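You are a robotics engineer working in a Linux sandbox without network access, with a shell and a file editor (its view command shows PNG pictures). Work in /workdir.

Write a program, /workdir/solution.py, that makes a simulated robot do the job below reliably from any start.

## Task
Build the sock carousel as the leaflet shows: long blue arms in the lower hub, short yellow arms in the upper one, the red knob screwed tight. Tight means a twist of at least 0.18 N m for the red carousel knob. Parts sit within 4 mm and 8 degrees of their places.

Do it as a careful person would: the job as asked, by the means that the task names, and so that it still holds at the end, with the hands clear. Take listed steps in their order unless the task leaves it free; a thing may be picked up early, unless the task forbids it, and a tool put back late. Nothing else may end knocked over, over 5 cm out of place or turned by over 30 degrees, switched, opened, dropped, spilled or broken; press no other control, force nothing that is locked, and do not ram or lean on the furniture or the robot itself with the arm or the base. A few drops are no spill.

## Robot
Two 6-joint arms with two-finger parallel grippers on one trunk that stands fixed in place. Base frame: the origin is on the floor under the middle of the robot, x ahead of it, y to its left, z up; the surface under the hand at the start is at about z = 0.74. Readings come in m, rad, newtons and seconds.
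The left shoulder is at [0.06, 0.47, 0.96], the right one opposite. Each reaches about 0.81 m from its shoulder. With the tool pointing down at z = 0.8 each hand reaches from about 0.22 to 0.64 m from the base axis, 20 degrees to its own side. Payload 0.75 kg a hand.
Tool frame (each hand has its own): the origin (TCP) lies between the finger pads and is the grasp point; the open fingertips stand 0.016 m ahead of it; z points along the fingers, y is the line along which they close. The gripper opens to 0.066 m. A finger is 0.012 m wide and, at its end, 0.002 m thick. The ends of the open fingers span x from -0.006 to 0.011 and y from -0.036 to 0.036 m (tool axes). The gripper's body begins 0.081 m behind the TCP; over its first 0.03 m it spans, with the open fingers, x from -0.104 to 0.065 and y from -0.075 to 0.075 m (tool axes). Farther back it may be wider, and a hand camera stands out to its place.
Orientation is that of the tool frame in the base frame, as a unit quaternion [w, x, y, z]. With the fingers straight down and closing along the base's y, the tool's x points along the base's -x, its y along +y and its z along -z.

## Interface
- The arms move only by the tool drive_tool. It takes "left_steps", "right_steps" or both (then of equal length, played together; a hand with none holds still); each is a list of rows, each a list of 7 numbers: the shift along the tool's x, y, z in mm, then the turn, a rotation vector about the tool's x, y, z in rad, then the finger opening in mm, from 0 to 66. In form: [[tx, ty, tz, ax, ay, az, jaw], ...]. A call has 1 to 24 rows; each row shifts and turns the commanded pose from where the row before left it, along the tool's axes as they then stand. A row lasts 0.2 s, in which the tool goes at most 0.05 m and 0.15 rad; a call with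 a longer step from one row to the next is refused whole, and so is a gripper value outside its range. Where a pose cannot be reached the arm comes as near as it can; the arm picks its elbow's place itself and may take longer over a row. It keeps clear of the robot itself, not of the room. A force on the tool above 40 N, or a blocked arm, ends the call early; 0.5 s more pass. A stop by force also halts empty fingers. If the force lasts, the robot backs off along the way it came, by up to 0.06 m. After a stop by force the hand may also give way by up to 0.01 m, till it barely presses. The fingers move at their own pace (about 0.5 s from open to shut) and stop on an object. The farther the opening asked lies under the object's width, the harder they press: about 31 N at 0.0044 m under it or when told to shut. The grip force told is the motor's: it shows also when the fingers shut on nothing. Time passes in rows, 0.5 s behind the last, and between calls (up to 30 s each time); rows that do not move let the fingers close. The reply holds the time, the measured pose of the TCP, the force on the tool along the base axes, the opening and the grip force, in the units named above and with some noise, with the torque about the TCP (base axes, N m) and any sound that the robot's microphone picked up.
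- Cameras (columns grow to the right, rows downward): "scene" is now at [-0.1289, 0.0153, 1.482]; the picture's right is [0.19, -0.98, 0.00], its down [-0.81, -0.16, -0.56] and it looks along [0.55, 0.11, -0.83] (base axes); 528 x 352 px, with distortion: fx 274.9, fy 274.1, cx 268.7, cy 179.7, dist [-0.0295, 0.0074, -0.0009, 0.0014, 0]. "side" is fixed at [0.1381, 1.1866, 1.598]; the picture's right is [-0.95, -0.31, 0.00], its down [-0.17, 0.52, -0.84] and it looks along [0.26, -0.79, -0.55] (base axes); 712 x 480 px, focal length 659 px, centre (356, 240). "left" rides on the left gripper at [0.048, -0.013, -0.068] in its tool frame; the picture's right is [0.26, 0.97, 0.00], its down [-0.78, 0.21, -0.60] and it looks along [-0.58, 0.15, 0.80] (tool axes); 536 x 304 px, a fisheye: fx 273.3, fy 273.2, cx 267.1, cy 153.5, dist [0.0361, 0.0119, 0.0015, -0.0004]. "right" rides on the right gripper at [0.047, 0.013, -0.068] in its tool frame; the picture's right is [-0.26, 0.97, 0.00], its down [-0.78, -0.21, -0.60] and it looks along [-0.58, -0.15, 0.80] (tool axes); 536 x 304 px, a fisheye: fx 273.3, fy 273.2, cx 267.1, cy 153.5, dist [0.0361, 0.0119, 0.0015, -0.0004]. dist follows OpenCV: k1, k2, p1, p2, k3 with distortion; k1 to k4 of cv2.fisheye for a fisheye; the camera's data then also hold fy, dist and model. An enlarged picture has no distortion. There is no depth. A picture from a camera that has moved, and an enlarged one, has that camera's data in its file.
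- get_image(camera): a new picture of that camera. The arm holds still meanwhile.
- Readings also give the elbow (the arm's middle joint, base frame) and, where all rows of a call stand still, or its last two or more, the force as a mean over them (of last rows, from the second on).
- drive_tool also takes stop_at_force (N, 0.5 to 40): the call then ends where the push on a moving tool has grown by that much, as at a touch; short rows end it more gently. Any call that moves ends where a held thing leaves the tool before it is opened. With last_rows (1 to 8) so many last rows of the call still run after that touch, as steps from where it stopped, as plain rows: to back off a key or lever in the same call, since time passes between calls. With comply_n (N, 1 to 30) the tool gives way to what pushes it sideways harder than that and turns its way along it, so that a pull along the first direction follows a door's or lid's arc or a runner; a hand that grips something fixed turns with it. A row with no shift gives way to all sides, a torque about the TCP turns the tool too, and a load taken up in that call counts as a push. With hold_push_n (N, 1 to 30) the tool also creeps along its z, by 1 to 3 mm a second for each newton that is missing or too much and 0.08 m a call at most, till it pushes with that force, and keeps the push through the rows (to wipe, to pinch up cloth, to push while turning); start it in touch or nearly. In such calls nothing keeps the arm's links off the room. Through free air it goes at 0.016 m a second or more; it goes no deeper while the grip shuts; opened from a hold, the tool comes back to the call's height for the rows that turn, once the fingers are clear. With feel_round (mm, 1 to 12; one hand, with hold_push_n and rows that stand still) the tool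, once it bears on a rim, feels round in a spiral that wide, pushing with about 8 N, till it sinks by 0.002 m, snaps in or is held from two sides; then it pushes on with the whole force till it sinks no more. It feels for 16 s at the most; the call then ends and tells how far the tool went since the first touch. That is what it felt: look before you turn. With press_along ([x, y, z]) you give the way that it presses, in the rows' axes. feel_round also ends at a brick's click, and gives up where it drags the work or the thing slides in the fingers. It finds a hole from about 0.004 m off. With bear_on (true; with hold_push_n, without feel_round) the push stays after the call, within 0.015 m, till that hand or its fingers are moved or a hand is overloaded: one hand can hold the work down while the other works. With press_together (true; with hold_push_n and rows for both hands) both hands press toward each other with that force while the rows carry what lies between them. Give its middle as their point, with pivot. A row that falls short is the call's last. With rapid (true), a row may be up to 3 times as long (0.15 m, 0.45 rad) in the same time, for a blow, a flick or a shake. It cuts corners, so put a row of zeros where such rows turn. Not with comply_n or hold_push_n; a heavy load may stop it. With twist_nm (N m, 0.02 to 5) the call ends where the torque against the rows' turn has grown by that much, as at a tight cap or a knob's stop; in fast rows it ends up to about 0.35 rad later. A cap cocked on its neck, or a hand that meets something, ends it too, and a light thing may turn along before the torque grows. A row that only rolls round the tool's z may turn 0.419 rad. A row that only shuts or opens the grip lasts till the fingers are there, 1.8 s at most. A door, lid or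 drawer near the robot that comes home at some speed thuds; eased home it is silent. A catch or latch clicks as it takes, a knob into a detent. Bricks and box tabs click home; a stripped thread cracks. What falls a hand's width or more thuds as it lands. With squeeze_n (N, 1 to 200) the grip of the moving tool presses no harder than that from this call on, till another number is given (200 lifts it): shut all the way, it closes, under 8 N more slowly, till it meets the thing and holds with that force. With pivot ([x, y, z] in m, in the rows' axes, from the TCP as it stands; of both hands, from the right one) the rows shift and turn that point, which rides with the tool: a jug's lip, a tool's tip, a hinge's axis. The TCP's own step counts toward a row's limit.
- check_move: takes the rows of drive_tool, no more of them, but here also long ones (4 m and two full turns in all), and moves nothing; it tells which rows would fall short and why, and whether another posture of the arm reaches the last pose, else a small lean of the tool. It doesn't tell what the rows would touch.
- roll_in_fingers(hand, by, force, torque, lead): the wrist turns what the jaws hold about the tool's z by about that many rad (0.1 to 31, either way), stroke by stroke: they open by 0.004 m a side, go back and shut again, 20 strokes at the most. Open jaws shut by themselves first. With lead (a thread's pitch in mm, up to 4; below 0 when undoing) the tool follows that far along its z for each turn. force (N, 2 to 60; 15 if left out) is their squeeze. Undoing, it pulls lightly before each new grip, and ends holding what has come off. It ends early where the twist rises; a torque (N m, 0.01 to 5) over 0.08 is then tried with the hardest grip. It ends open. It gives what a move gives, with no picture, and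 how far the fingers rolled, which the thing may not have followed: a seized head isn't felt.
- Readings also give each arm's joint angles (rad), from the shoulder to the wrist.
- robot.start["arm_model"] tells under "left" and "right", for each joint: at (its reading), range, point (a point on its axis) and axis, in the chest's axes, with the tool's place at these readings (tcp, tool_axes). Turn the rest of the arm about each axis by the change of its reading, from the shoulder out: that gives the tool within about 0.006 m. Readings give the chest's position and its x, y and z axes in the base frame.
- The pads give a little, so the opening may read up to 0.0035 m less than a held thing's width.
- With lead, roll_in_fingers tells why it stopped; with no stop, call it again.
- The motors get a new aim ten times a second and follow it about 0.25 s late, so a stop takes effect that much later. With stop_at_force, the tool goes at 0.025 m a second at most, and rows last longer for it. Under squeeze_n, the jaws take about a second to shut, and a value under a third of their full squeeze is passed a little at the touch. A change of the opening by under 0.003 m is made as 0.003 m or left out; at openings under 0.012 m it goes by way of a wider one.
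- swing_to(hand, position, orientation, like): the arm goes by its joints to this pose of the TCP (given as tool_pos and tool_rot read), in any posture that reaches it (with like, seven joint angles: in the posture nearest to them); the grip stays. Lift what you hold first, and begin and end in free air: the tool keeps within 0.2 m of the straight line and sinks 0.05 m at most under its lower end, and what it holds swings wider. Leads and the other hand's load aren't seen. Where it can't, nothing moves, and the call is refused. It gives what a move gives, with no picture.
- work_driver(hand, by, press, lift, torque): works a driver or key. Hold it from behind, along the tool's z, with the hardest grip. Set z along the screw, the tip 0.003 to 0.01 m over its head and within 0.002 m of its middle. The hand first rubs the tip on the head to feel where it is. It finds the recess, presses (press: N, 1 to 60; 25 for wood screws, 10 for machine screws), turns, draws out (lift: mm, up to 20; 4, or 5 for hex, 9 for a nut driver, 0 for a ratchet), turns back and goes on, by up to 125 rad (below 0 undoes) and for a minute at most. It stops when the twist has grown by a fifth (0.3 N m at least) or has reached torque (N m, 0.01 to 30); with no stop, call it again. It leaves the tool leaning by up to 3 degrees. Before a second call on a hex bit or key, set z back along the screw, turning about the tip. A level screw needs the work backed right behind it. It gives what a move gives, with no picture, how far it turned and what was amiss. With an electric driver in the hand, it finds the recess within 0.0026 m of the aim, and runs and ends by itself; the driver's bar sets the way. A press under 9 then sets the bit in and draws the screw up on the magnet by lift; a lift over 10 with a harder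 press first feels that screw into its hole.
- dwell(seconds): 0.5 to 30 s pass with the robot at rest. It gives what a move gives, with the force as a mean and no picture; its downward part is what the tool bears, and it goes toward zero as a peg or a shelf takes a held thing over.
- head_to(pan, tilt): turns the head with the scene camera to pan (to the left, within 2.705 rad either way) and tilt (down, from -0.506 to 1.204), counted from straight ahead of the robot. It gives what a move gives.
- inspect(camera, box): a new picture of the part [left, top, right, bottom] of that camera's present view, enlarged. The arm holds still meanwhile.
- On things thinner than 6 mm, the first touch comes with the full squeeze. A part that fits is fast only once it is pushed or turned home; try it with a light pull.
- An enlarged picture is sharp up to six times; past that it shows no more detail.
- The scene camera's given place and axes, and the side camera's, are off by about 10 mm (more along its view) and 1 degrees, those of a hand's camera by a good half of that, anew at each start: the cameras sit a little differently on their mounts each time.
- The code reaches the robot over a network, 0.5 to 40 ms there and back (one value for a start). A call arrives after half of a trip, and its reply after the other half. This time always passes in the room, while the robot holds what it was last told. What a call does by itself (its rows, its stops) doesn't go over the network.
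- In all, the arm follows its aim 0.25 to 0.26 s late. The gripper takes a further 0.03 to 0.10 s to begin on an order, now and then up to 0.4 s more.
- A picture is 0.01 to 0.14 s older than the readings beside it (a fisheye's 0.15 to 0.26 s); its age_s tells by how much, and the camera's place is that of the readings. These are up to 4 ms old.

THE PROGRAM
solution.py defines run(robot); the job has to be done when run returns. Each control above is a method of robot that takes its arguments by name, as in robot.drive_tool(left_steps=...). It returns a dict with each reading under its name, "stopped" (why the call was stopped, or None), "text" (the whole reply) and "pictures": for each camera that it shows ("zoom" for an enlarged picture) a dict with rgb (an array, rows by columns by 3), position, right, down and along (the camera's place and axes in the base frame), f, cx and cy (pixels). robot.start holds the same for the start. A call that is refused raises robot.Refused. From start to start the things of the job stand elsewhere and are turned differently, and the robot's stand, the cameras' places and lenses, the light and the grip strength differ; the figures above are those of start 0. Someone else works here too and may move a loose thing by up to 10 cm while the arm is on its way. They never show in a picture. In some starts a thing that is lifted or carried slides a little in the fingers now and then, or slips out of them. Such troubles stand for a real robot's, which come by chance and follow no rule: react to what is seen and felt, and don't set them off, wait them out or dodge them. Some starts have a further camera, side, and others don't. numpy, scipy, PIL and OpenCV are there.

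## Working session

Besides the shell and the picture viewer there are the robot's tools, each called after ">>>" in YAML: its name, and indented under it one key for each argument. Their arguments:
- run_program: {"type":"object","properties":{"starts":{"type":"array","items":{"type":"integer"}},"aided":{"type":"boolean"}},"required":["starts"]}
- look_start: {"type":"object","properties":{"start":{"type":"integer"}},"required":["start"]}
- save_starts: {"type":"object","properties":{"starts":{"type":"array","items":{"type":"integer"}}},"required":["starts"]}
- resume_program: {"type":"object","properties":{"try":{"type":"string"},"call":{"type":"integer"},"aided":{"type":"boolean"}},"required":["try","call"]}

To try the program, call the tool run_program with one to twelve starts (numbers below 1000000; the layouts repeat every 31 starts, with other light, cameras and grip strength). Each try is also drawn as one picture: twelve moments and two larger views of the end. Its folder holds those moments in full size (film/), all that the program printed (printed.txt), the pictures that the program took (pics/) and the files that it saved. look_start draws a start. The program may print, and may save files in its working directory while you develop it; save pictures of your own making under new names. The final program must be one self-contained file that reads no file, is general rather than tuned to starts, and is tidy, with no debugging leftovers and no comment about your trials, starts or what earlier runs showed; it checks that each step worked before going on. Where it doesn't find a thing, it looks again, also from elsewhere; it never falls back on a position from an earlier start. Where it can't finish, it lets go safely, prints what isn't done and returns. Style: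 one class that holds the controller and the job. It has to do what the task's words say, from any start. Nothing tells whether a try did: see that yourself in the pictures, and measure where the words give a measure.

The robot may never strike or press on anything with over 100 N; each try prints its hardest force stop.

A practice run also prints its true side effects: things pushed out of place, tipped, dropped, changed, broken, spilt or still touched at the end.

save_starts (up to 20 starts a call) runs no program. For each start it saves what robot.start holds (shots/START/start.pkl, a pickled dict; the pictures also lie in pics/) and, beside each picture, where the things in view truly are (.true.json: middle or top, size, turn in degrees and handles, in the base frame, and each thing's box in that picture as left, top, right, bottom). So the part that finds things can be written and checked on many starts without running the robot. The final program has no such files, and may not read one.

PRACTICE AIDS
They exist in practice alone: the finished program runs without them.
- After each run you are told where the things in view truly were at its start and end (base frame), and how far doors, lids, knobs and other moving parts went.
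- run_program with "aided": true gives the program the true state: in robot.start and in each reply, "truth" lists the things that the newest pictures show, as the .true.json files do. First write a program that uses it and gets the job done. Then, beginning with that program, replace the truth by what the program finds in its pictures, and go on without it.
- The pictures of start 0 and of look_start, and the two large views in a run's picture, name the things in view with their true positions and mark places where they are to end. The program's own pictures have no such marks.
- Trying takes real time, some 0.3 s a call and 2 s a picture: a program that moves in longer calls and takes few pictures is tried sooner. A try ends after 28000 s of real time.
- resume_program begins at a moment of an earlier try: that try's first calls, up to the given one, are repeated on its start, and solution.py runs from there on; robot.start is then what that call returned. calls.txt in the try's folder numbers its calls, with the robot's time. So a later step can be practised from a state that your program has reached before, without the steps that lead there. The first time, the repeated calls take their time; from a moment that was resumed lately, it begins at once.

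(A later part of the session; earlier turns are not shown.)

```bash
cd /workdir && cat src/10_geometry.py src/20_shapes.py src/25_models.py
```

```text
"""Builds the sock carousel.  Lengths are in mm, poses are 4 x 4 matrices in the base frame."""
import itertools
from types import SimpleNamespace

import cv2
import numpy as np
from numpy.linalg import inv, norm
from scipy.linalg import block_diag
from scipy.sparse.csgraph import dijkstra
from scipy.spatial import ConvexHull, cKDTree
from scipy.spatial.distance import cdist
from scipy.spatial.transform import Rotation

UP = np.array([0.0, 0.0, 1.0])
# A colour is a wedge: rows of weights for log(R/G), log(G/B) and the light thrown back by wood, and an offset.
COLOURS = {"blue": [(-1, -1, 0.7, -0.15), (0, -2, 1, 0.05)], "yellow": [(-2, 1, 0, -0.1), (0, 1.5, 0, -0.4)],
           "teal": [(-1, 0, 0.3, -0.15), (0, 2, 0, 0.4)], "red": [(1, -1, 0, -0.15), (1.5, 0, 0, -0.45)],
           "wood": [(1, 1, 0, -0.25)]}
EDGE_KINDS = ("rim", "dark", "edge")


class Record(SimpleNamespace):
    __eq__, __ne__, __hash__ = object.__eq__, object.__ne__, object.__hash__


# ---------------------------------------------------------------------------- poses

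def frame(place=(0, 0, 0), turn=(0, 0, 0)):
    """A pose from a place and a rotation vector or matrix."""
    pose = np.eye(4)
    pose[:3, 3] = place
    pose[:3, :3] = turn if np.ndim(turn) == 2 else cv2.Rodrigues(np.array(turn, float))[0]
    return pose


def at(x=0.0, y=0.0, z=0.0):
    pose = np.eye(4)
    pose[:3, 3] = x, y, z
    return pose


def about(axis, degrees):
    pose, c, s = np.eye(4), np.cos(np.radians(degrees)), np.sin(np.radians(degrees))
    i, j = (axis + 1) % 3, (axis + 2) % 3
    pose[i, i], pose[i, j], pose[j, i], pose[j, j] = c, -s, s, c
    return pose


def rx(degrees):
    return about(0, degrees)


def ry(degrees):
    return about(1, degrees)


def rz(degrees):
    return about(2, degrees)


def carry(pose, points):
    return np.asarray(points, float) @ pose[:3, :3].T + pose[:3, 3]


def unit(vector):
    return np.asarray(vector) / (norm(vector) + 1e-12)


def rotvec(pose):
    return Rotation.from_matrix(pose[:3, :3]).as_rotvec()


def gap(a, b):
    """Shift and rotation vector from pose a to pose b, in a's axes."""
    step = inv(a) @ b
    return np.r_[step[:3, 3], rotvec(step)]


def nudge(pose, step):
    return pose @ frame(step[:3], step[3:])


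def adjoint(relative):
    """Turns a small step of one frame into that of a frame which is fixed to it."""
    back = relative[:3, :3].T
    return np.block([[back, back @ np.cross(relative[:3, 3], np.eye(3))], [np.zeros((3, 3)), back]])


def between(a, b, share):
    return nudge(a, gap(a, b) * share)


def heading(vector):
    return np.degrees(np.arctan2(vector[1], vector[0]))


def wrap(degrees, period=360):
    return (degrees + period / 2) % period - period / 2


def angle(a, b):
    return np.degrees(np.arccos(np.clip(unit(a) @ unit(b), -1, 1)))


def swing_onto(a, b):
    """The least rotation that takes direction a to direction b."""
    return frame(turn=unit(np.cross(a, b)) * np.radians(angle(a, b)))


def placed(pose, place):
    return frame(place, pose[:3, :3])


# ---------------------------------------------------------------------------- kinematics

def links(hand, q):
    """Frames at the shoulder, the elbow, the wrist and the TCP for six joint angles in degrees."""
    shoulder = at(*hand.shoulder) @ rz(q[0]) @ ry(q[1])
    elbow = shoulder @ at(z=hand.upper) @ ry(q[2])
    wrist = elbow @ at(z=hand.fore) @ rz(q[3]) @ ry(q[4])
    return shoulder, elbow, wrist, wrist @ at(z=hand.tool) @ rz(q[5])


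def forward(hand, q):
    return links(hand, q)[3]


def jacobian(hand, q):
    """Motion of the tool, as gap() gives it, for a degree of each joint."""
    shoulder, elbow, wrist, tool = links(hand, q)
    axes = np.array([UP, shoulder[:3, 1], elbow[:3, 1], elbow[:3, 2], wrist[:3, 1], wrist[:3, 2]])
    pivots = np.array([shoulder, shoulder, elbow, wrist, wrist, wrist])[:, :3, 3]
    shifts = np.cross(axes, tool[:3, 3] - pivots)
    return np.radians(np.c_[shifts @ tool[:3, :3], axes @ tool[:3, :3]].T)


def joint_step(hand, q, step, damping=0.02):
    """The small joint motion that best makes a step of the tool; stays small near a singularity."""
    scale = np.array([1, 1, 1, 60, 60, 60])
    motion = jacobian(hand, q) * scale[:, None]
    return np.linalg.solve(motion.T @ motion + damping ** 2 * np.eye(6), motion.T @ (step * scale))


def postures(hand, pose):
    """The elbow-up joint angles that give a tool pose, whatever the joints' ranges."""
    wrist = pose[:3, 3] - hand.tool * pose[:3, 2] - hand.shoulder
    bend = (wrist @ wrist - hand.upper ** 2 - hand.fore ** 2) / (2 * hand.upper * hand.fore)
    if abs(bend) >= 1:
        return []
    bend = np.arccos(bend)
    lean = np.arctan2(norm(wrist[:2]), wrist[2]) - np.arctan2(
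        hand.fore * np.sin(bend), hand.upper + hand.fore * np.cos(bend))
    base = [heading(wrist), np.degrees(lean), np.degrees(bend)]
    rest = (rz(base[0]) @ ry(base[1] + base[2]))[:3, :3].T @ pose[:3, :3]
    found = []
    for roll in heading(rest[:, 2]), wrap(heading(rest[:, 2]) + 180):
        level = rz(-roll)[:3, :3] @ rest
        found.append(np.r_[base, roll, heading(level[[2, 0], 2]), heading(level[1, [1, 0]])])
    return found


def inverse(hand, pose, spare=4):
    """The posture within the joints' ranges that has the forearm least rolled, or None."""
    good = [q for q in postures(hand, pose)
            if (q > hand.low + spare).all() and (q < hand.high - spare).all() and abs(q[3]) < 115]
    return min(good, key=lambda q: abs(q[3]), default=None)


def hand_from(model, chest):
    """The arm's dimensions, and how its readings map to the joint angles used here."""
    moving = [0, 1, 3, 4, 5, 6]
    points = (np.array(model["point"]) + chest) * 1000
    tool = frame((np.array(model["tcp"]) + chest) * 1000,
                 Rotation.from_matrix(np.transpose(model["tool_axes"])).as_matrix())
    hand = Record(shoulder=points[1], upper=norm(points[3] - points[1]), moving=moving,
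                 fore=norm(points[5] - points[3]), tool=norm(tool[:3, 3] - points[5]))
    q = min(postures(hand, tool), key=lambda q: abs(q[3]))
    axes = tool[:3, :3] @ jacobian(hand, q)[3:]
    hand.sign = np.sign((axes.T * np.array(model["axis"])[moving]).sum(1))
    hand.zero = q - hand.sign * np.degrees(model["at"])[moving]
    ends = hand.zero[:, None] + hand.sign[:, None] * np.degrees(model["range"])[moving]
    hand.low, hand.high = ends.min(1), ends.max(1)
    hand.low[2] = 16
    return hand


def tool_reading(reply, name):
    return frame(np.array(reply[name + "_tool_pos"]) * 1000,
                 Rotation.from_quat(np.roll(reply[name + "_tool_rot"], -1)).as_matrix())


# ---------------------------------------------------------------------------- shapes

def ring(radius, z, sides=40):
    turns = np.arange(sides) * 2 * np.pi / sides
    return np.c_[radius * np.cos(turns), radius * np.sin(turns), np.full(sides, z)]


def lathe(*profile):
    return np.vstack([ring(radius, z) for radius, z in profile])


def block(xs, ys, zs):
    return np.array(list(itertools.product(xs, ys, zs)), float)


def solid(corners):
    """A convex body: its corners, its faces as half-spaces and a ball round it."""
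    hull = ConvexHull(corners)
    faces = hull.equations[np.unique(hull.equations.round(3), axis=0, return_index=True)[1]]
    middle = (corners.min(0) + corners.max(0)) / 2
    return Record(corners=corners, faces=faces, middle=middle, radius=norm(corners - middle, axis=1).max(),
                  low=corners.min(0), high=corners.max(0), triangles=corners[hull.simplices])


def skin(solids, pitch=4.0):
    """Points about a pitch apart on the surfaces of convex bodies."""
    points = []
    for triangle in np.vstack([piece.triangles for piece in solids]):
        n = int(norm(triangle - np.roll(triangle, 1, 0), axis=1).max() / pitch * 1.5) + 1
        i, j = np.nonzero(np.add.outer(np.arange(n + 1), np.arange(n + 1)) <= n)
        points.append(np.c_[i, j, n - i - j] @ triangle / n)
    points = np.vstack(points)
    points = points[np.argsort(-norm(points - points.mean(0), axis=1))]
    return points[np.unique((points / pitch).round(), axis=0, return_index=True)[1]]


def shape(kind, colour, pieces, marks=(), extras=(), rough=0.1, **more):
    """A thing's model: the convex pieces whose outline shows, marks on its top, and further pieces."""
    solids = [solid(corners) for corners in (*pieces, *extras)]
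    corners = np.vstack([piece.corners for piece in solids])
    middle = (corners.min(0) + corners.max(0)) / 2
    return Record(kind=kind, colour=colour, shown=len(pieces), solids=solids, marks=list(marks), corners=corners,
                  points=skin(solids), key=skin(solids[:len(pieces)], 12), middle=middle, radius=norm(corners - middle, axis=1).max(),
                  height=corners[:, 2].max(), rough=rough, **more)


def pierced(piece, eye, points, reach):
    """Which rays from the eye through the points meet a convex body within a share of their length."""
    start = piece.faces[:, :3] @ eye + piece.faces[:, 3]
    rate = (points - eye) @ piece.faces[:, :3].T
    cross = -start / np.where(np.abs(rate) < 1e-9, 1e-9, rate)
    enter, leave = np.where(rate < 0, cross, 0).max(1), np.where(rate >= 0, cross, np.inf).min(1)
    return enter < np.minimum(leave, reach)


def distance(piece, points, limit):
    """About how far the nearest point lies outside a convex body, up to a limit."""
    near = points[((points > piece.low - limit) & (points < piece.high + limit)).all(1)]
    if not len(near):
        return limit
    return min(limit, (near @ piece.faces[:, :3].T + piece.faces[:, 3]).max(1).min())


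def hub_shape(colour):
    slot = np.array([(12.65, -4.27, 24), (24.4, -4.27, 24), (24.4, 4.27, 24), (12.65, 4.27, 24)])
    marks = [(carry(rz(72 * i), slot), "dark") for i in range(5)] + [(ring(5.57, 24), "dark")]
    return shape("hub", colour, [lathe((28, 0), (29, 1), (29, 23), (28, 24))], marks)


def arm_shape(colour, end, pegs):
    """The origin is the middle of the tenon's root, x runs out along the bar."""
    bar = np.vstack([block((-5.25, end), (-3.2, 3.2), (0.5, 9)), block((-4.75, end - 0.5), (-3.7, 3.7), (0.5, 9)),
                     block((-4.75, end - 0.5), (-3.2, 3.2), (0, 9.5))])
    tenon = np.vstack([block((-5.45, 5.45), (-3.8, 3.8), (0, -17.6)), block((-3.8, 3.8), (-2.2, 2.2), (-20.3,))])
    return shape("arm", colour, [bar, tenon], extras=[block((x - 4.5, x + 4.5), (-3.3, 3.3), (-23, 0)) for x in pegs], end=end)


def board_shape(dowels):
    """A board with its rack of two notched rails, and its dowels."""
    rails = [block((x - 3, x + 3), (-100, 100), (8, 35)) for x in (21, 63)]
    notches = [block((x - 3, x + 3), (y + side - 2, y + side + 2), (35, 42))
               for x in (21, 63) for y in range(-80, 81, 40) for side in (-7, 7)]
    dowels = [lathe((6, 8), (6, 24)) + (x, y, 0) for x, y in dowels]
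    return shape("board", "wood", [block((-130, 130), (-125, 125), (0, 8))], extras=rails + notches + dowels,
                 half=np.array([130, 125]))


SHAPES = {
    "foot": shape("foot", None, [lathe((75, 0), (75, 11), (14, 20)), lathe((4.95, 20), (4.95, 224.4)),
                                 lathe((3.9, 224.4), (3.9, 235.6)), lathe((3.1, 235.6), (3.1, 238))]),
    "post": shape("post", None, [lathe((12, 0), (12, 75))], [(ring(12, 75), "edge"), (ring(6.5, 75), "dark")]),
    "blue hub": hub_shape("blue"),
    "blue arm": arm_shape("blue", 121.7, (46, 80, 114)),
    "spool": shape("spool", None, [lathe((27, 10.7), (27, 13.5)), lathe((11.5, 13.5), (11.5, 56))],
                   [(ring(11.5, 56), "edge"), (ring(5.6, 56), "dark")], [lathe((11.5, 0), (11.5, 10.7))]),
    "yellow hub": hub_shape("yellow"),
    "yellow arm": arm_shape("yellow", 87.8, (46, 80)),
    "cover": shape("cover", "teal", [lathe((28, 10.7), (28, 18.8), (22.3, 23), (11, 26)), lathe((11.5, 0), (11.5, 10.7))],
                   [(ring(5.6, 26), "dark")]),
    "knob": shape("knob", "red", [lathe((9.4, 0), (9.4, 14)), lathe((14.2, 14), (14.2, 25.8), (9.7, 28))], rough=0.6),
    "left board": board_shape([(-75, -16)]),
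    "right board": board_shape([(-75, 89), (-75, -89)]),
}
HOLDS = {"foot": (10, (60, 90)), "post": (24, (60, 45)), "hub": (58, (14, 17)), "spool": (23, (42, 34)),
         "cover": (56, (15,)), "knob": (29, (20,))}
SEATS = {"foot": 0, "post": 20, "blue hub": 95, "spool": 119, "yellow hub": 175, "cover": 199, "knob": 225}
PARTS = {"left": ["blue hub", "knob", "post"] + ["blue arm"] * 5,
         "right": ["yellow hub", "cover", "spool"] + ["yellow arm"] * 5}

FINGER = np.vstack([block((-4, 9), (0.5, 3), (16,)), block((-32, 32), (0.5, 26), (-60, -81))])
FINGERS = [solid(FINGER), solid(FINGER * (1, -1, 1))]
HAND_BODY = [solid(block((-35, 35), (-75, 75), (-81, -125))), solid(block((-35, 35), (-35, 35), (-125, -200))),
             solid(block((-104, -30), (-24, 24), (-81, -140))), solid(block((25, 65), (-28, 28), (-54, -90)))]
HAND_POINTS, FINGER_POINTS = skin(HAND_BODY, 10), skin(FINGERS[:1], 6)
FOREARM_POINTS = np.vstack([ring(45, z, 12) for z in range(0, 331, 15)])
FOREARM = solid(np.vstack([ring(35, 0, 8), ring(35, 330, 8)]))
LEAFLET_ROOM = block((410,), range(-290, 291, 10), range(0, 301, 10))
BODY_ROOM, WRIST_RADIUS = 4, 50
TABLE, STAND_FRONT, STAND_TOP, BOARD_TOP = 740.0, 215, 835.0, 8
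SLOT_RADIUS, ROD_TOP, RAIL_TOP, TENON = 18.5, 238, 35, 20.3
PITCH, TWIST, ATTEMPTS = 1.25, 0.28, 8
TABLE_VIEW = block((260, 780), (-520, 640), (TABLE, TABLE + 60))


def finger_poses(tool, jaw):
    return tool @ at(y=jaw / 2), tool @ at(y=-jaw / 2)


def hand_bodies(jaw, load=None):
    """The convex bodies of a hand and its load: their poses in the tool's frame, and the room each is given."""
    bodies = [(pose, piece, 0) for pose, piece in zip(finger_poses(np.eye(4), jaw), FINGERS)]
    bodies += [(np.eye(4), piece, BODY_ROOM) for piece in HAND_BODY]
    return bodies + [(load.grip, piece, 0) for piece in (load.shape.solids if load else ())]


def hand_points(jaw):
    finger = FINGER_POINTS + (0, jaw / 2, 0)
    return np.vstack([HAND_POINTS, finger, finger * (1, -1, 1)])


def room_round(bodies, points, limit):
    points = points[norm(points - (0, 0, -80), axis=1) < 220 + limit]
    for pose, piece, pad in bodies:
        limit = min(limit, distance(piece, carry(inv(pose), points), limit + pad) - pad)
    return limit


def opening(hand):
    return max(hand.jaw, hand.width)


def friction_band(hand, q):
    """How far a command has to lie from each joint's angle to move it down, and to move it up."""
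    _, elbow, wrist, tool = frames = links(hand, q)
    upper, fore, tip = np.diff([pose[:3, 3] for pose in frames], axis=0) @ rz(q[0])[:3, 0] / 1000
    twist, bend = np.cross(UP, tool[:3, 2]) @ np.c_[elbow[:3, 2], wrist[:3, 1]]
    down = [-0.13, -0.25 - 4.5 * upper - 4.7 * fore - 2.3 * tip, -0.14 - 2 * fore - 0.4 * tip, -0.16, -0.18, -0.1]
    up = [0.13, 0.16 - 1.9 * upper - fore - tip, 0.29 - 0.9 * fore - 0.6 * tip, 0.15, 0.29, 0.1]
    return np.array([down, up]) - (0, 0, 0, 0.5 * twist, 0.15 * bend, 0)


def strain(q):
    """How awkward a posture is for fine work."""
    return abs(q[3]) / 8 + max(abs(q[4]) - 60, 0) / 3 + max(25 - abs(q[4]), 0) + max(45 - q[2], 0) / 2


def slot_pose(hub_pose, k):
    return hub_pose @ rz(72 * k) @ at(SLOT_RADIUS, 0, 24)


def grasps(model):
    """Ways to hold a thing: the tool's pose in the thing's frame, its lean, and the thing's width there."""
    found = []
    if model.kind != "arm":
        width, heights = HOLDS[model.kind]
        leans = (0,) if model.kind == "knob" else (0, 15, 25, 32, 40, 50, 62, 70, 80, 90, -15, -30, -65)
        for height, lean, bearing in itertools.product(heights, leans, range(0, 360, 15)):
            tool = at(z=height) @ rz(bearing) @ ry(180 - lean) @ at(-2, 0, -9 if model.kind == "knob" else -6)
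            found.append(Record(tool=tool, lean=lean, width=width, style=(height, lean), place=height))
        return found
    for x, lean, turn, depth in itertools.product((14, 22, 30, 38, 46, 54, 63, 72, 85, 100), range(-60, 61, 15), (0, 180), (11, 5)):
        tool = at(x, 0, 4.7) @ ry(180 + lean) @ rz(turn) @ at(-2, 0, -depth)
        found.append(Record(tool=tool, lean=lean, width=7.5, style=(0, x, lean, turn), place=x))
    for x, lean, turn, roll, shift in itertools.product((22, 29, 63, 97), range(-30, 31, 15), (0, 180), (90, -90, 180), (0, -4, 4)):
        tool = at(x, 0, 4.7) @ rx(roll) @ ry(180 + lean) @ rz(turn) @ at(-2, shift, -13.5 - abs(lean) / 12)
        found.append(Record(tool=tool, lean=lean, width=7.5 if roll == 180 else 9.5, style=(roll, x, lean, turn), place=x))
    return [grasp for grasp in found if grasp.place < model.end - 8]


def gripped(relative, grasp, model):
    """A thing's pose in the tool's frame once the jaws have centred it and squared it up."""
    across = grasp.tool[:3, 1] if model.kind == "arm" else unit(relative[1, :3] * (1, 1, 0))
    middle = np.array([grasp.place, 0, 4.7]) if model.kind == "arm" else grasp.place * UP
    square = swing_onto(relative[:3, :3] @ across, np.array([0, 1, 0])) @ placed(relative, 0)
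    return at(*carry(relative, middle) * (1, 0, 1)) @ square @ at(*-middle)
```

```bash
cd /workdir && cat src/30_vision.py src/32_mosaic.py src/35_search.py
```

```text
# ---------------------------------------------------------------------------- pictures

def shot_from(picture, pose):
    rgb = picture["rgb"].astype(np.float32)
    logs = np.log(cv2.GaussianBlur(rgb, (0, 0), 0.8) + 6)
    return Record(rgb=rgb, logs=logs, f=picture["f"], centre=np.array([picture["cx"], picture["cy"]]) - 0.5,
                  size=np.array(rgb.shape[1::-1]), pose=pose, layers={}, screens=[], doubt=(0.6, 0.15))


def camera_pose(picture):
    axes = np.transpose([picture["right"], picture["down"], picture["along"]])
    return frame(np.array(picture["position"]) * 1000, Rotation.from_matrix(axes).as_matrix())


def layer(shot, name, blur=0):
    """How far each pixel has a colour (0 to 1), its "light" or "white" share, or its log colour (None)."""
    if (name, blur) not in shot.layers:
        if blur:
            image = cv2.GaussianBlur(layer(shot, name), (0, 0), blur)
        elif name is None:
            image = shot.logs
        elif name == "light":
            image = shot.logs.mean(2)
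        elif name == "white":
            image = shot.logs.min(2)
        else:
            warmth = cv2.blur(np.clip(shot.logs[..., 0] - shot.logs[..., 2], 0, 0.7), (int(0.15 * shot.f),) * 2)
            sides = [shot.logs @ np.float32((a, b - a, -b)) + c * warmth + offset for a, b, c, offset in COLOURS[name]]
            image = np.clip(np.min(sides, 0) / 0.5, 0, 1)
        shot.layers[name, blur] = image
    return shot.layers[name, blur]


def pixels(shot, points):
    local = carry(inv(shot.pose), points)
    return local[..., :2] / np.maximum(local[..., 2:], 1) * shot.f + shot.centre


def inside(shot, spots, margin=4):
    return ((spots > margin) & (spots < shot.size - 1 - margin)).all(-1)


def sample(image, spots):
    spots = spots.astype(np.float32)
    return cv2.remap(image, spots[..., 0], spots[..., 1], cv2.INTER_LINEAR, borderMode=cv2.BORDER_REPLICATE)


def covered(eye, points, screens, colour=None):
    """Which points are hidden by screens, or stand before a screen of their own colour."""
    hidden = np.zeros(len(points), bool)
    rays = (points - eye) / norm(points - eye, axis=1)[:, None]
    for pose, piece, tint in screens:
        near = norm(np.cross(rays, carry(pose, piece.middle) - eye), axis=1) < piece.radius
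        near &= ~hidden
        if near.any():
            back = inv(pose)
            hidden[near] = pierced(piece, carry(back, eye), carry(back, points[near]),
                                   np.inf if colour and tint == colour else 0.998)
    return hidden


def screens_of(things):
    return [(thing.pose, piece, thing.shape.colour if k < thing.shape.shown else None)
            for thing in things for k, piece in enumerate(thing.shape.solids)]


def outline(thing, shot, others=(), pitch=6):
    """Points in a thing's frame on its visible edges, their outward normals in the picture, and their kinds."""
    model, eye = thing.shape, shot.pose[:3, 3]
    lines = [(piece.corners, "rim") for piece in model.solids[:model.shown]]
    lines += [mark for mark in model.marks if carry(inv(thing.pose), eye)[2] > mark[0][0, 2] + 5]
    found = []
    for k, (corners, kind) in enumerate(lines):
        spots = np.clip(pixels(shot, carry(thing.pose, corners)), -5000, 5000)
        first = cv2.convexHull(spots.astype(np.float32), returnPoints=False)[:, 0]
        second = np.roll(first, -1)
        sides = spots[second] - spots[first]
        lengths = norm(sides, axis=1) + 1e-9
        along = np.arange(pitch / 2, lengths.sum(), pitch)
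        side = np.searchsorted(np.cumsum(lengths), along)
        share = 1 - (np.cumsum(lengths)[side] - along) / lengths[side]
        points = corners[first[side]] + share[:, None] * (corners[second[side]] - corners[first[side]])
        normals = (sides[:, ::-1] * (1, -1) / lengths[:, None])[side]
        found.append(np.c_[points, normals, np.full(len(side), EDGE_KINDS.index(kind)), np.full(len(side), k)])
    found = np.vstack(found)
    found = found[inside(shot, pixels(shot, carry(thing.pose, found[:, :3])))]
    world = carry(thing.pose, found[:, :3])
    depth = (world - eye) @ shot.pose[:3, 2]
    beside = world + found[:, 3:5] @ shot.pose[:3, :2].T * (2.5 * depth / shot.f)[:, None]
    beside += (eye - world) * (0.7 / depth)[:, None]
    screens, rim = screens_of([thing, *others]) + shot.screens, found[:, 5] == 0
    hidden = np.zeros(len(found), bool)
    hidden[rim] = covered(eye, beside[rim], screens, model.colour)
    hidden[~rim] = covered(eye, beside[~rim], screens)
    found = found[~hidden]
    return Record(points=found[:, :3], normals=found[:, 3:5], kinds=found[:, 5], line=found[:, 6])


def contrast(shot, colour, kinds, step, blur=0):
    """How well the step from outside to inside fits each edge point's kind, from -1 to 1."""
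    any_step = np.minimum(norm(step(layer(shot, None, blur)), axis=-1) / 0.5, 1)
    rim = step(layer(shot, colour, blur)) if colour else any_step
    dark = np.clip(-step(layer(shot, "light", blur)) / 0.6, -1, 1)
    kinds = kinds[:, None]
    return np.where(kinds == 0, rim, np.where(kinds == 1, dark, any_step))


def find_edges(thing, shot, edge, reach):
    """The picture's edges within a reach of pixels across an outline, and their weights."""
    spots = pixels(shot, carry(thing.pose, edge.points))
    shifts = np.arange(-reach - 3, reach + 3.1, 0.5)
    probes = spots[:, None] + shifts[:, None] * edge.normals[:, None]

    def step(image):
        row = sample(image, probes)
        return (row[:, :-8] + row[:, 1:-7] + row[:, 2:-6] - row[:, 6:-2] - row[:, 7:-1] - row[:, 8:]) / 3

    fitting = np.maximum(contrast(shot, thing.shape.colour, edge.kinds, step) - 0.03, 0)
    strength = np.sqrt(fitting * norm(step(shot.rgb), axis=-1) / 150)
    shifts, each = shifts[4:-4], np.arange(len(spots))
    best = np.argmax((strength * np.exp(-0.5 * (shifts / reach) ** 2))[:, 1:-1], 1) + 1
    before, peak, after = strength[each, best - 1], strength[each, best], strength[each, best + 1]
    shift = shifts[best] + np.clip(0.25 * (before - after) / np.minimum(before - 2 * peak + after, -1e-6), -0.5, 0.5)
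    return spots + shift[:, None] * edge.normals, np.clip((peak - 0.03) / 0.15, 0, 1)


def edge_terms(thing, shot, edge, hits):
    """How far the outline lies from the found edges, and how it moves with the thing and with the camera."""
    relative = inv(shot.pose) @ thing.pose
    local = carry(relative, edge.points)
    miss = ((hits - local[:, :2] / local[:, 2:] * shot.f - shot.centre) * edge.normals).sum(1)
    slope = np.c_[edge.normals, -(edge.normals * local[:, :2]).sum(1) / local[:, 2]] * shot.f / local[:, 2:]
    own = slope @ relative[:3, :3]
    return miss, np.c_[own, np.cross(edge.points, own)], -np.c_[slope, np.cross(local, slope)]


def spread(millimetres, degrees, relative=np.eye(4)):
    """The covariance of a pose, from its doubts along the axes of a frame in which it is the relative pose."""
    lever = adjoint(relative) * np.r_[np.broadcast_to(millimetres, 3), np.radians(np.broadcast_to(degrees, 3))]
    return lever @ lever.T


def fit(things, doubts, shots, reaches=(12, 8, 5, 3, 2, 2)):
    """Moves the things, and the cameras within their doubts, till the outlines lie on the pictures' edges.

    Sets the match of each thing and picture (the share of outline that was found); gives the poses' covariance.
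    """
    bodies = [*things, *shots]
    priors = [body.pose for body in bodies]
    stiffness = inv(block_diag(*doubts, *(spread(*shot.doubt) for shot in shots)))
    for reach in reaches:
        pairs = []
        for (i, thing), (j, shot) in itertools.product(enumerate(things), enumerate(shots, len(things))):
            edge = outline(thing, shot, [other for other in things if other is not thing], 5 + reach / 2)
            rough = thing.shape.rough * shot.f / norm((thing.pose - shot.pose)[:3, 3])
            if len(edge.points):
                pairs.append((i, j, edge, rough, *find_edges(thing, shot, edge, reach + int(rough))))
        for _ in range(3):
            normal, tally = stiffness.copy(), np.zeros((len(bodies), 2))
            pull = stiffness @ np.concatenate([gap(body.pose, prior) for body, prior in zip(bodies, priors)])
            for i, j, edge, rough, hits, weights in pairs:
                miss, *slopes = edge_terms(bodies[i], bodies[j], edge, hits)
                tally[[i, j]] += (weights * (np.abs(miss) < 1.1 + rough)).sum(), len(miss)
                scale = np.hypot(0.4 * reach, rough)
                weights = weights / (1 + (miss / scale) ** 2) ** 2 / (1.25 * scale) ** 2
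                slopes, index = np.hstack(slopes), np.r_[6 * i:6 * i + 6, 6 * j:6 * j + 6]
                normal[np.ix_(index, index)] += slopes.T @ (slopes * weights[:, None])
                pull[index] += slopes.T @ (weights * miss)
            for body, step in zip(bodies, np.linalg.solve(normal, pull).reshape(-1, 6)):
                body.pose = nudge(body.pose, step)
    for body, (found, total) in zip(bodies, tally):
        body.match, body.score = found / max(total, 20), 2 * found - total
    return inv(normal)[:6 * len(things), :6 * len(things)]


def slide(thing, shots, shifts, grain, others=()):
    """For each shift of a thing, how well its outline then fits the pictures, seen at a grain in mm."""
    total, count = np.zeros(len(shifts)), np.zeros(len(shifts))
    for shot in shots:
        size = np.clip(grain * shot.f / norm(carry(thing.pose, thing.shape.middle) - shot.pose[:3, 3]), 1, 16)
        edge = outline(thing, shot, others, max(5, 2 * size))
        if not len(edge.points):
            continue
        spots = pixels(shot, carry(thing.pose, edge.points)[:, None] + shifts)
        across = edge.normals[:, None] * max(size, 1.5)

        def step(image):
            return sample(image, spots - across) - sample(image, spots + across)

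        seen = inside(shot, spots, 1)
        total += (contrast(shot, thing.shape.colour, edge.kinds, step, round(size / 2)) * seen).sum(0)
        count += (0.5 + 0.5 * seen).sum(0)
    return total / np.maximum(count, 10)


def turned(thing, turn):
    """The pose of a thing after a turn about the vertical through its middle."""
    middle = carry(thing.pose, thing.shape.middle)
    return at(*middle) @ rz(turn) @ at(*-middle) @ thing.pose


def best_move(thing, shots, shifts, turns=(0,), others=()):
    """The pose, of all with one of the shifts and turns, in which a thing fits the pictures best."""
    poses = [turned(thing, turn) for turn in turns]
    scores = np.array([slide(Record(shape=thing.shape, pose=pose), shots, shifts, 2, others) for pose in poses])
    turn, shift = np.unravel_index((scores - 0.002 * norm(shifts, axis=1)).argmax(), scores.shape)
    return at(*shifts[shift]) @ poses[turn]


def across(shot, thing, span):
    """Shifts of a thing square to the line of sight."""
    return grid(span, 1.5) @ swing_onto(UP, carry(thing.pose, thing.shape.middle) - shot.pose[:3, 3])[:3, :3].T


def register(things, options, shots, span=12, tie=0.1):
    """Gives things that set of poses, and the cameras those shifts, with which they fit the pictures best.

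    The things but the first may lie off their poses, at a cost for each mm.
    """
    results = []
    for poses in options:
        trial = [Record(shape=thing.shape, pose=pose) for thing, pose in zip(things, poses)]
        total, moves = -0.02 * norm(gap(things[0].pose, poses[0])[3:]), []
        for shot in shots:
            shifts = across(shot, trial[0], span)
            first, *rest = [slide(one, [shot], shifts, 2, [other for other in trial if other is not one]) for one in trial]
            costs = tie * cdist(shifts, shifts)
            scores = first + sum((score - costs).max(1) for score in rest) - 0.003 * norm(shifts, axis=1)
            total, moves = total + scores.max(), moves + [shifts[scores.argmax()]]
        results.append((total, poses, moves))
    _, poses, moves = max(results, key=lambda result: result[0])
    for thing, pose in zip(things, poses):
        thing.pose = pose
    for shot, move in zip(shots, moves):
        shot.pose = at(*-move) @ shot.pose


def grid(span, pitch):
    steps = np.arange(-(span // pitch), span // pitch + 1) * pitch
    return block(steps, steps, (0,))


def boxes_over(spots, size, most, aspect):
    """Boxes within a picture of a size, at most about so many pixels high, that together hold the spots."""
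    low, high = np.clip(spots.min(0), 0, size), np.clip(spots.max(0), 0, size)
    counts = np.maximum(np.ceil((high - low) / (aspect, 1) / most), 1).astype(int)
    half = np.clip((((high - low) / counts + 10) / (aspect, 1)).max(), 60, size[1]) / 2 * np.array([aspect, 1])
    middles = [np.clip(low + (high - low) * (np.array(k) + 0.5) / counts, half, size - half) for k in np.ndindex(*counts)]
    return [[int(value) for value in (*(middle - half), *(middle + half))] for middle in middles]


def stitched(tiles):
    """One picture from enlarged parts of the same view."""
    f = np.mean([tile["f"] for tile in tiles])
    corners = np.array([(np.array([(0, 0), tile["rgb"].shape[1::-1]]) - (tile["cx"], tile["cy"])) * f / tile["f"]
                        for tile in tiles])
    centre = -corners[:, 0].min(0)
    size = tuple((corners[:, 1].max(0) + centre).astype(int).tolist())
    total = np.zeros((size[1], size[0], 4), np.float32)
    for tile in tiles:
        scale, (rows, columns, _) = f / tile["f"], tile["rgb"].shape
        shift = centre - 0.5 - scale * (np.array([tile["cx"], tile["cy"]]) - 0.5)
        weight = np.outer(np.bartlett(rows), np.bartlett(columns))[..., None]
        part = cv2.warpAffine(np.float32(np.dstack([tile["rgb"] * weight, weight])), np.c_[scale * np.eye(2), shift], size)
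        both = (part[..., 3] > 0.005) & (total[..., 3] > 0.005)
        if both.sum() > 200:
            part[..., :3] *= (total[both, :3] / total[both, 3:]).mean(0) / (part[both, :3] / part[both, 3:]).mean(0)
        total += part
    return {**tiles[0], "rgb": total[..., :3] / (total[..., 3:] + 1e-9), "f": f, "cx": centre[0], "cy": centre[1]}


# ---------------------------------------------------------------------------- searching

PLAN = np.dstack([*np.mgrid[250:820:2.0, -620:700:2.0], np.zeros((285, 660))])


def silhouette(shot, screens):
    mask = np.zeros(shot.size[::-1], np.float32)
    for pose, piece, _ in screens:
        corners = carry(pose, piece.corners)
        if carry(inv(shot.pose), corners)[:, 2].min() > 10:
            hull = cv2.convexHull(np.clip(pixels(shot, corners) * 16, -1e5, 1e5).astype(np.int32))
            cv2.fillConvexPoly(mask, hull, 1, shift=4)
    return mask


def unexplained(shot, things):
    """1 where a picture shows neither the robot nor one of the things."""
    mask = (shot.rgb.max(2) > 0) * (1 - silhouette(shot, shot.screens + screens_of(things)))
    return cv2.erode(mask, np.ones((5, 5)), borderValue=0)


def merit(thing, doubt, shots, masks):
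    """Fits a thing, and tells how much of the pictures it then explains."""
    model, area, shots = thing.shape, 0, [Record(**vars(shot)) for shot in shots]
    fit([thing], [doubt], shots, (10, 7, 5, 3, 2))
    if model.colour in (None, "wood"):
        return thing.score
    for shot, mask in zip(shots, masks):
        covers = mask * silhouette(shot, screens_of([thing])[:model.shown])
        area += (covers * (np.minimum(layer(shot, model.colour), 0.6) - 0.15)).sum() * (norm((thing.pose - shot.pose)[:3, 3]) / shot.f) ** 2
    return area * thing.match


def right_way_round(thing, shots, masks):
    """Of all ways in which an arm with the same bar can lie, the one that explains the pictures best."""
    if thing.shape.kind != "arm":
        return thing
    bar, trials = at(thing.shape.end / 2 - 2.6, 0, 4.7), []
    for turn, roll in itertools.product((0, 180), (0, 90, 180, 270)):
        trials.append(Record(**{**vars(thing), "pose": thing.pose @ bar @ rz(turn) @ rx(roll) @ inv(bar)}))
        trials[-1].merit = merit(trials[-1], spread(3, (8, 2, 2)), shots, masks)
    return max(thing, *trials, key=lambda trial: trial.merit)


def plan_view(shots, masks, name, z):
    """The mean of the pictures' layers as they would look from straight above if all lay at one height."""
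    total, count = 0, 0.5
    for shot, mask in zip(shots, masks):
        spots = pixels(shot, PLAN + z * UP)
        seen, view = sample(mask, spots), sample(layer(shot, name, 1), spots)
        usual = 0 if name in COLOURS else np.median(view[seen > 0.5])
        total, count = total + seen * (view - usual), count + seen
    return np.float32(total / count)


def stencil(length, width, rounding, rim, turn):
    """A filter for a rounded rectangle against the rim round it."""
    steps = np.arange(-(np.hypot(length, width) // 4 + rim), np.hypot(length, width) // 4 + rim + 1) * 2
    local = np.abs(carry(rz(-turn), block(steps, steps, (0,)))[:, :2]) - (length / 2, width / 2) + rounding
    outside = norm(np.maximum(local, 0), axis=1) + np.minimum(local.max(1), 0) - rounding
    body, ring_round = np.clip(0.5 - outside / 2, 0, 1), np.clip(rim / 2 + 0.5 - np.abs(outside - 1 - rim / 2), 0, 1)
    return np.float32(body / body.sum() - ring_round / ring_round.sum()).reshape(len(steps), -1)


def blobs(shots, masks, sign, region, count):
    """The poses in a region at which the pictures show a sign most clearly."""
    best, poses = np.full(PLAN.shape[:2], -np.inf), np.zeros((*PLAN.shape[:2], 2))
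    filters = [sign.polarity * stencil(*sign.outline, turn) for turn in sign.turns]
    for z in sign.heights:
        view = plan_view(shots, masks, sign.layer, TABLE + z)
        for turn, kernel in zip(sign.turns, filters):
            response = cv2.filter2D(view, -1, kernel)
            poses[response > best] = TABLE + z, turn
            best = np.maximum(best, response)
    best[~region], found = -np.inf, []
    for _ in range(count):
        index = np.unravel_index(best.argmax(), best.shape)
        found.append(at(*PLAN[index][:2], poses[index][0]) @ rz(poses[index][1]))
        best[(np.abs(carry(inv(found[-1]), PLAN)[..., :2]) < np.array(sign.outline[:2]) / 2 + 10).all(-1)] = -np.inf
    return found


def signs(model):
    """What gives a thing away from above, with the poses that it may then have."""
    def sign(name, outline, heights, anchor, rests=(np.eye(4),), turns=(0,), polarity=1, count=2):
        return Record(layer=name, outline=outline, heights=heights, turns=turns, polarity=polarity, count=count,
                      poses=[rest @ at(*-np.array(anchor)) for rest in rests])

    if model.kind == "board":
        return [sign("wood", (260, 250, 0, 16), [8], 8 * UP, turns=range(-15, 16, 3), count=1)]
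    if model.kind == "foot":
        return [sign("light", (150, 150, 75, 20), [10], 10 * UP, polarity=-1)]
    if model.kind == "arm":
        rests = [rz(turn) @ rx(roll) for turn in (0, 180) for roll in (0, 90, -90, 180)]
        return [sign(model.colour, (model.end + 5, 10, 0, 8), [8, 20, 32, 41], (model.end / 2 - 2.6, 0, 4.7), rests,
                     range(0, 180, 4), count=3)]
    if model.colour:
        width = HOLDS[model.kind][0]
        rests = [rz(turn) for turn in (range(0, 72, 9) if model.kind == "hub" else (0,))]
        return [sign(model.colour, (width, width, width / 2, 10), [20], 16 * UP, rests)]
    standing = sign("white", (10, 10, 5, 5), model.height + np.array([0, 8]), model.height * UP, polarity=-1, count=3)
    lying = sign("light", (75, 22, 0, 10), [12, 20], model.middle, [ry(-90)], range(-90, 90, 10), count=4)
    return [standing, lying] if model.kind == "post" else [standing]
```

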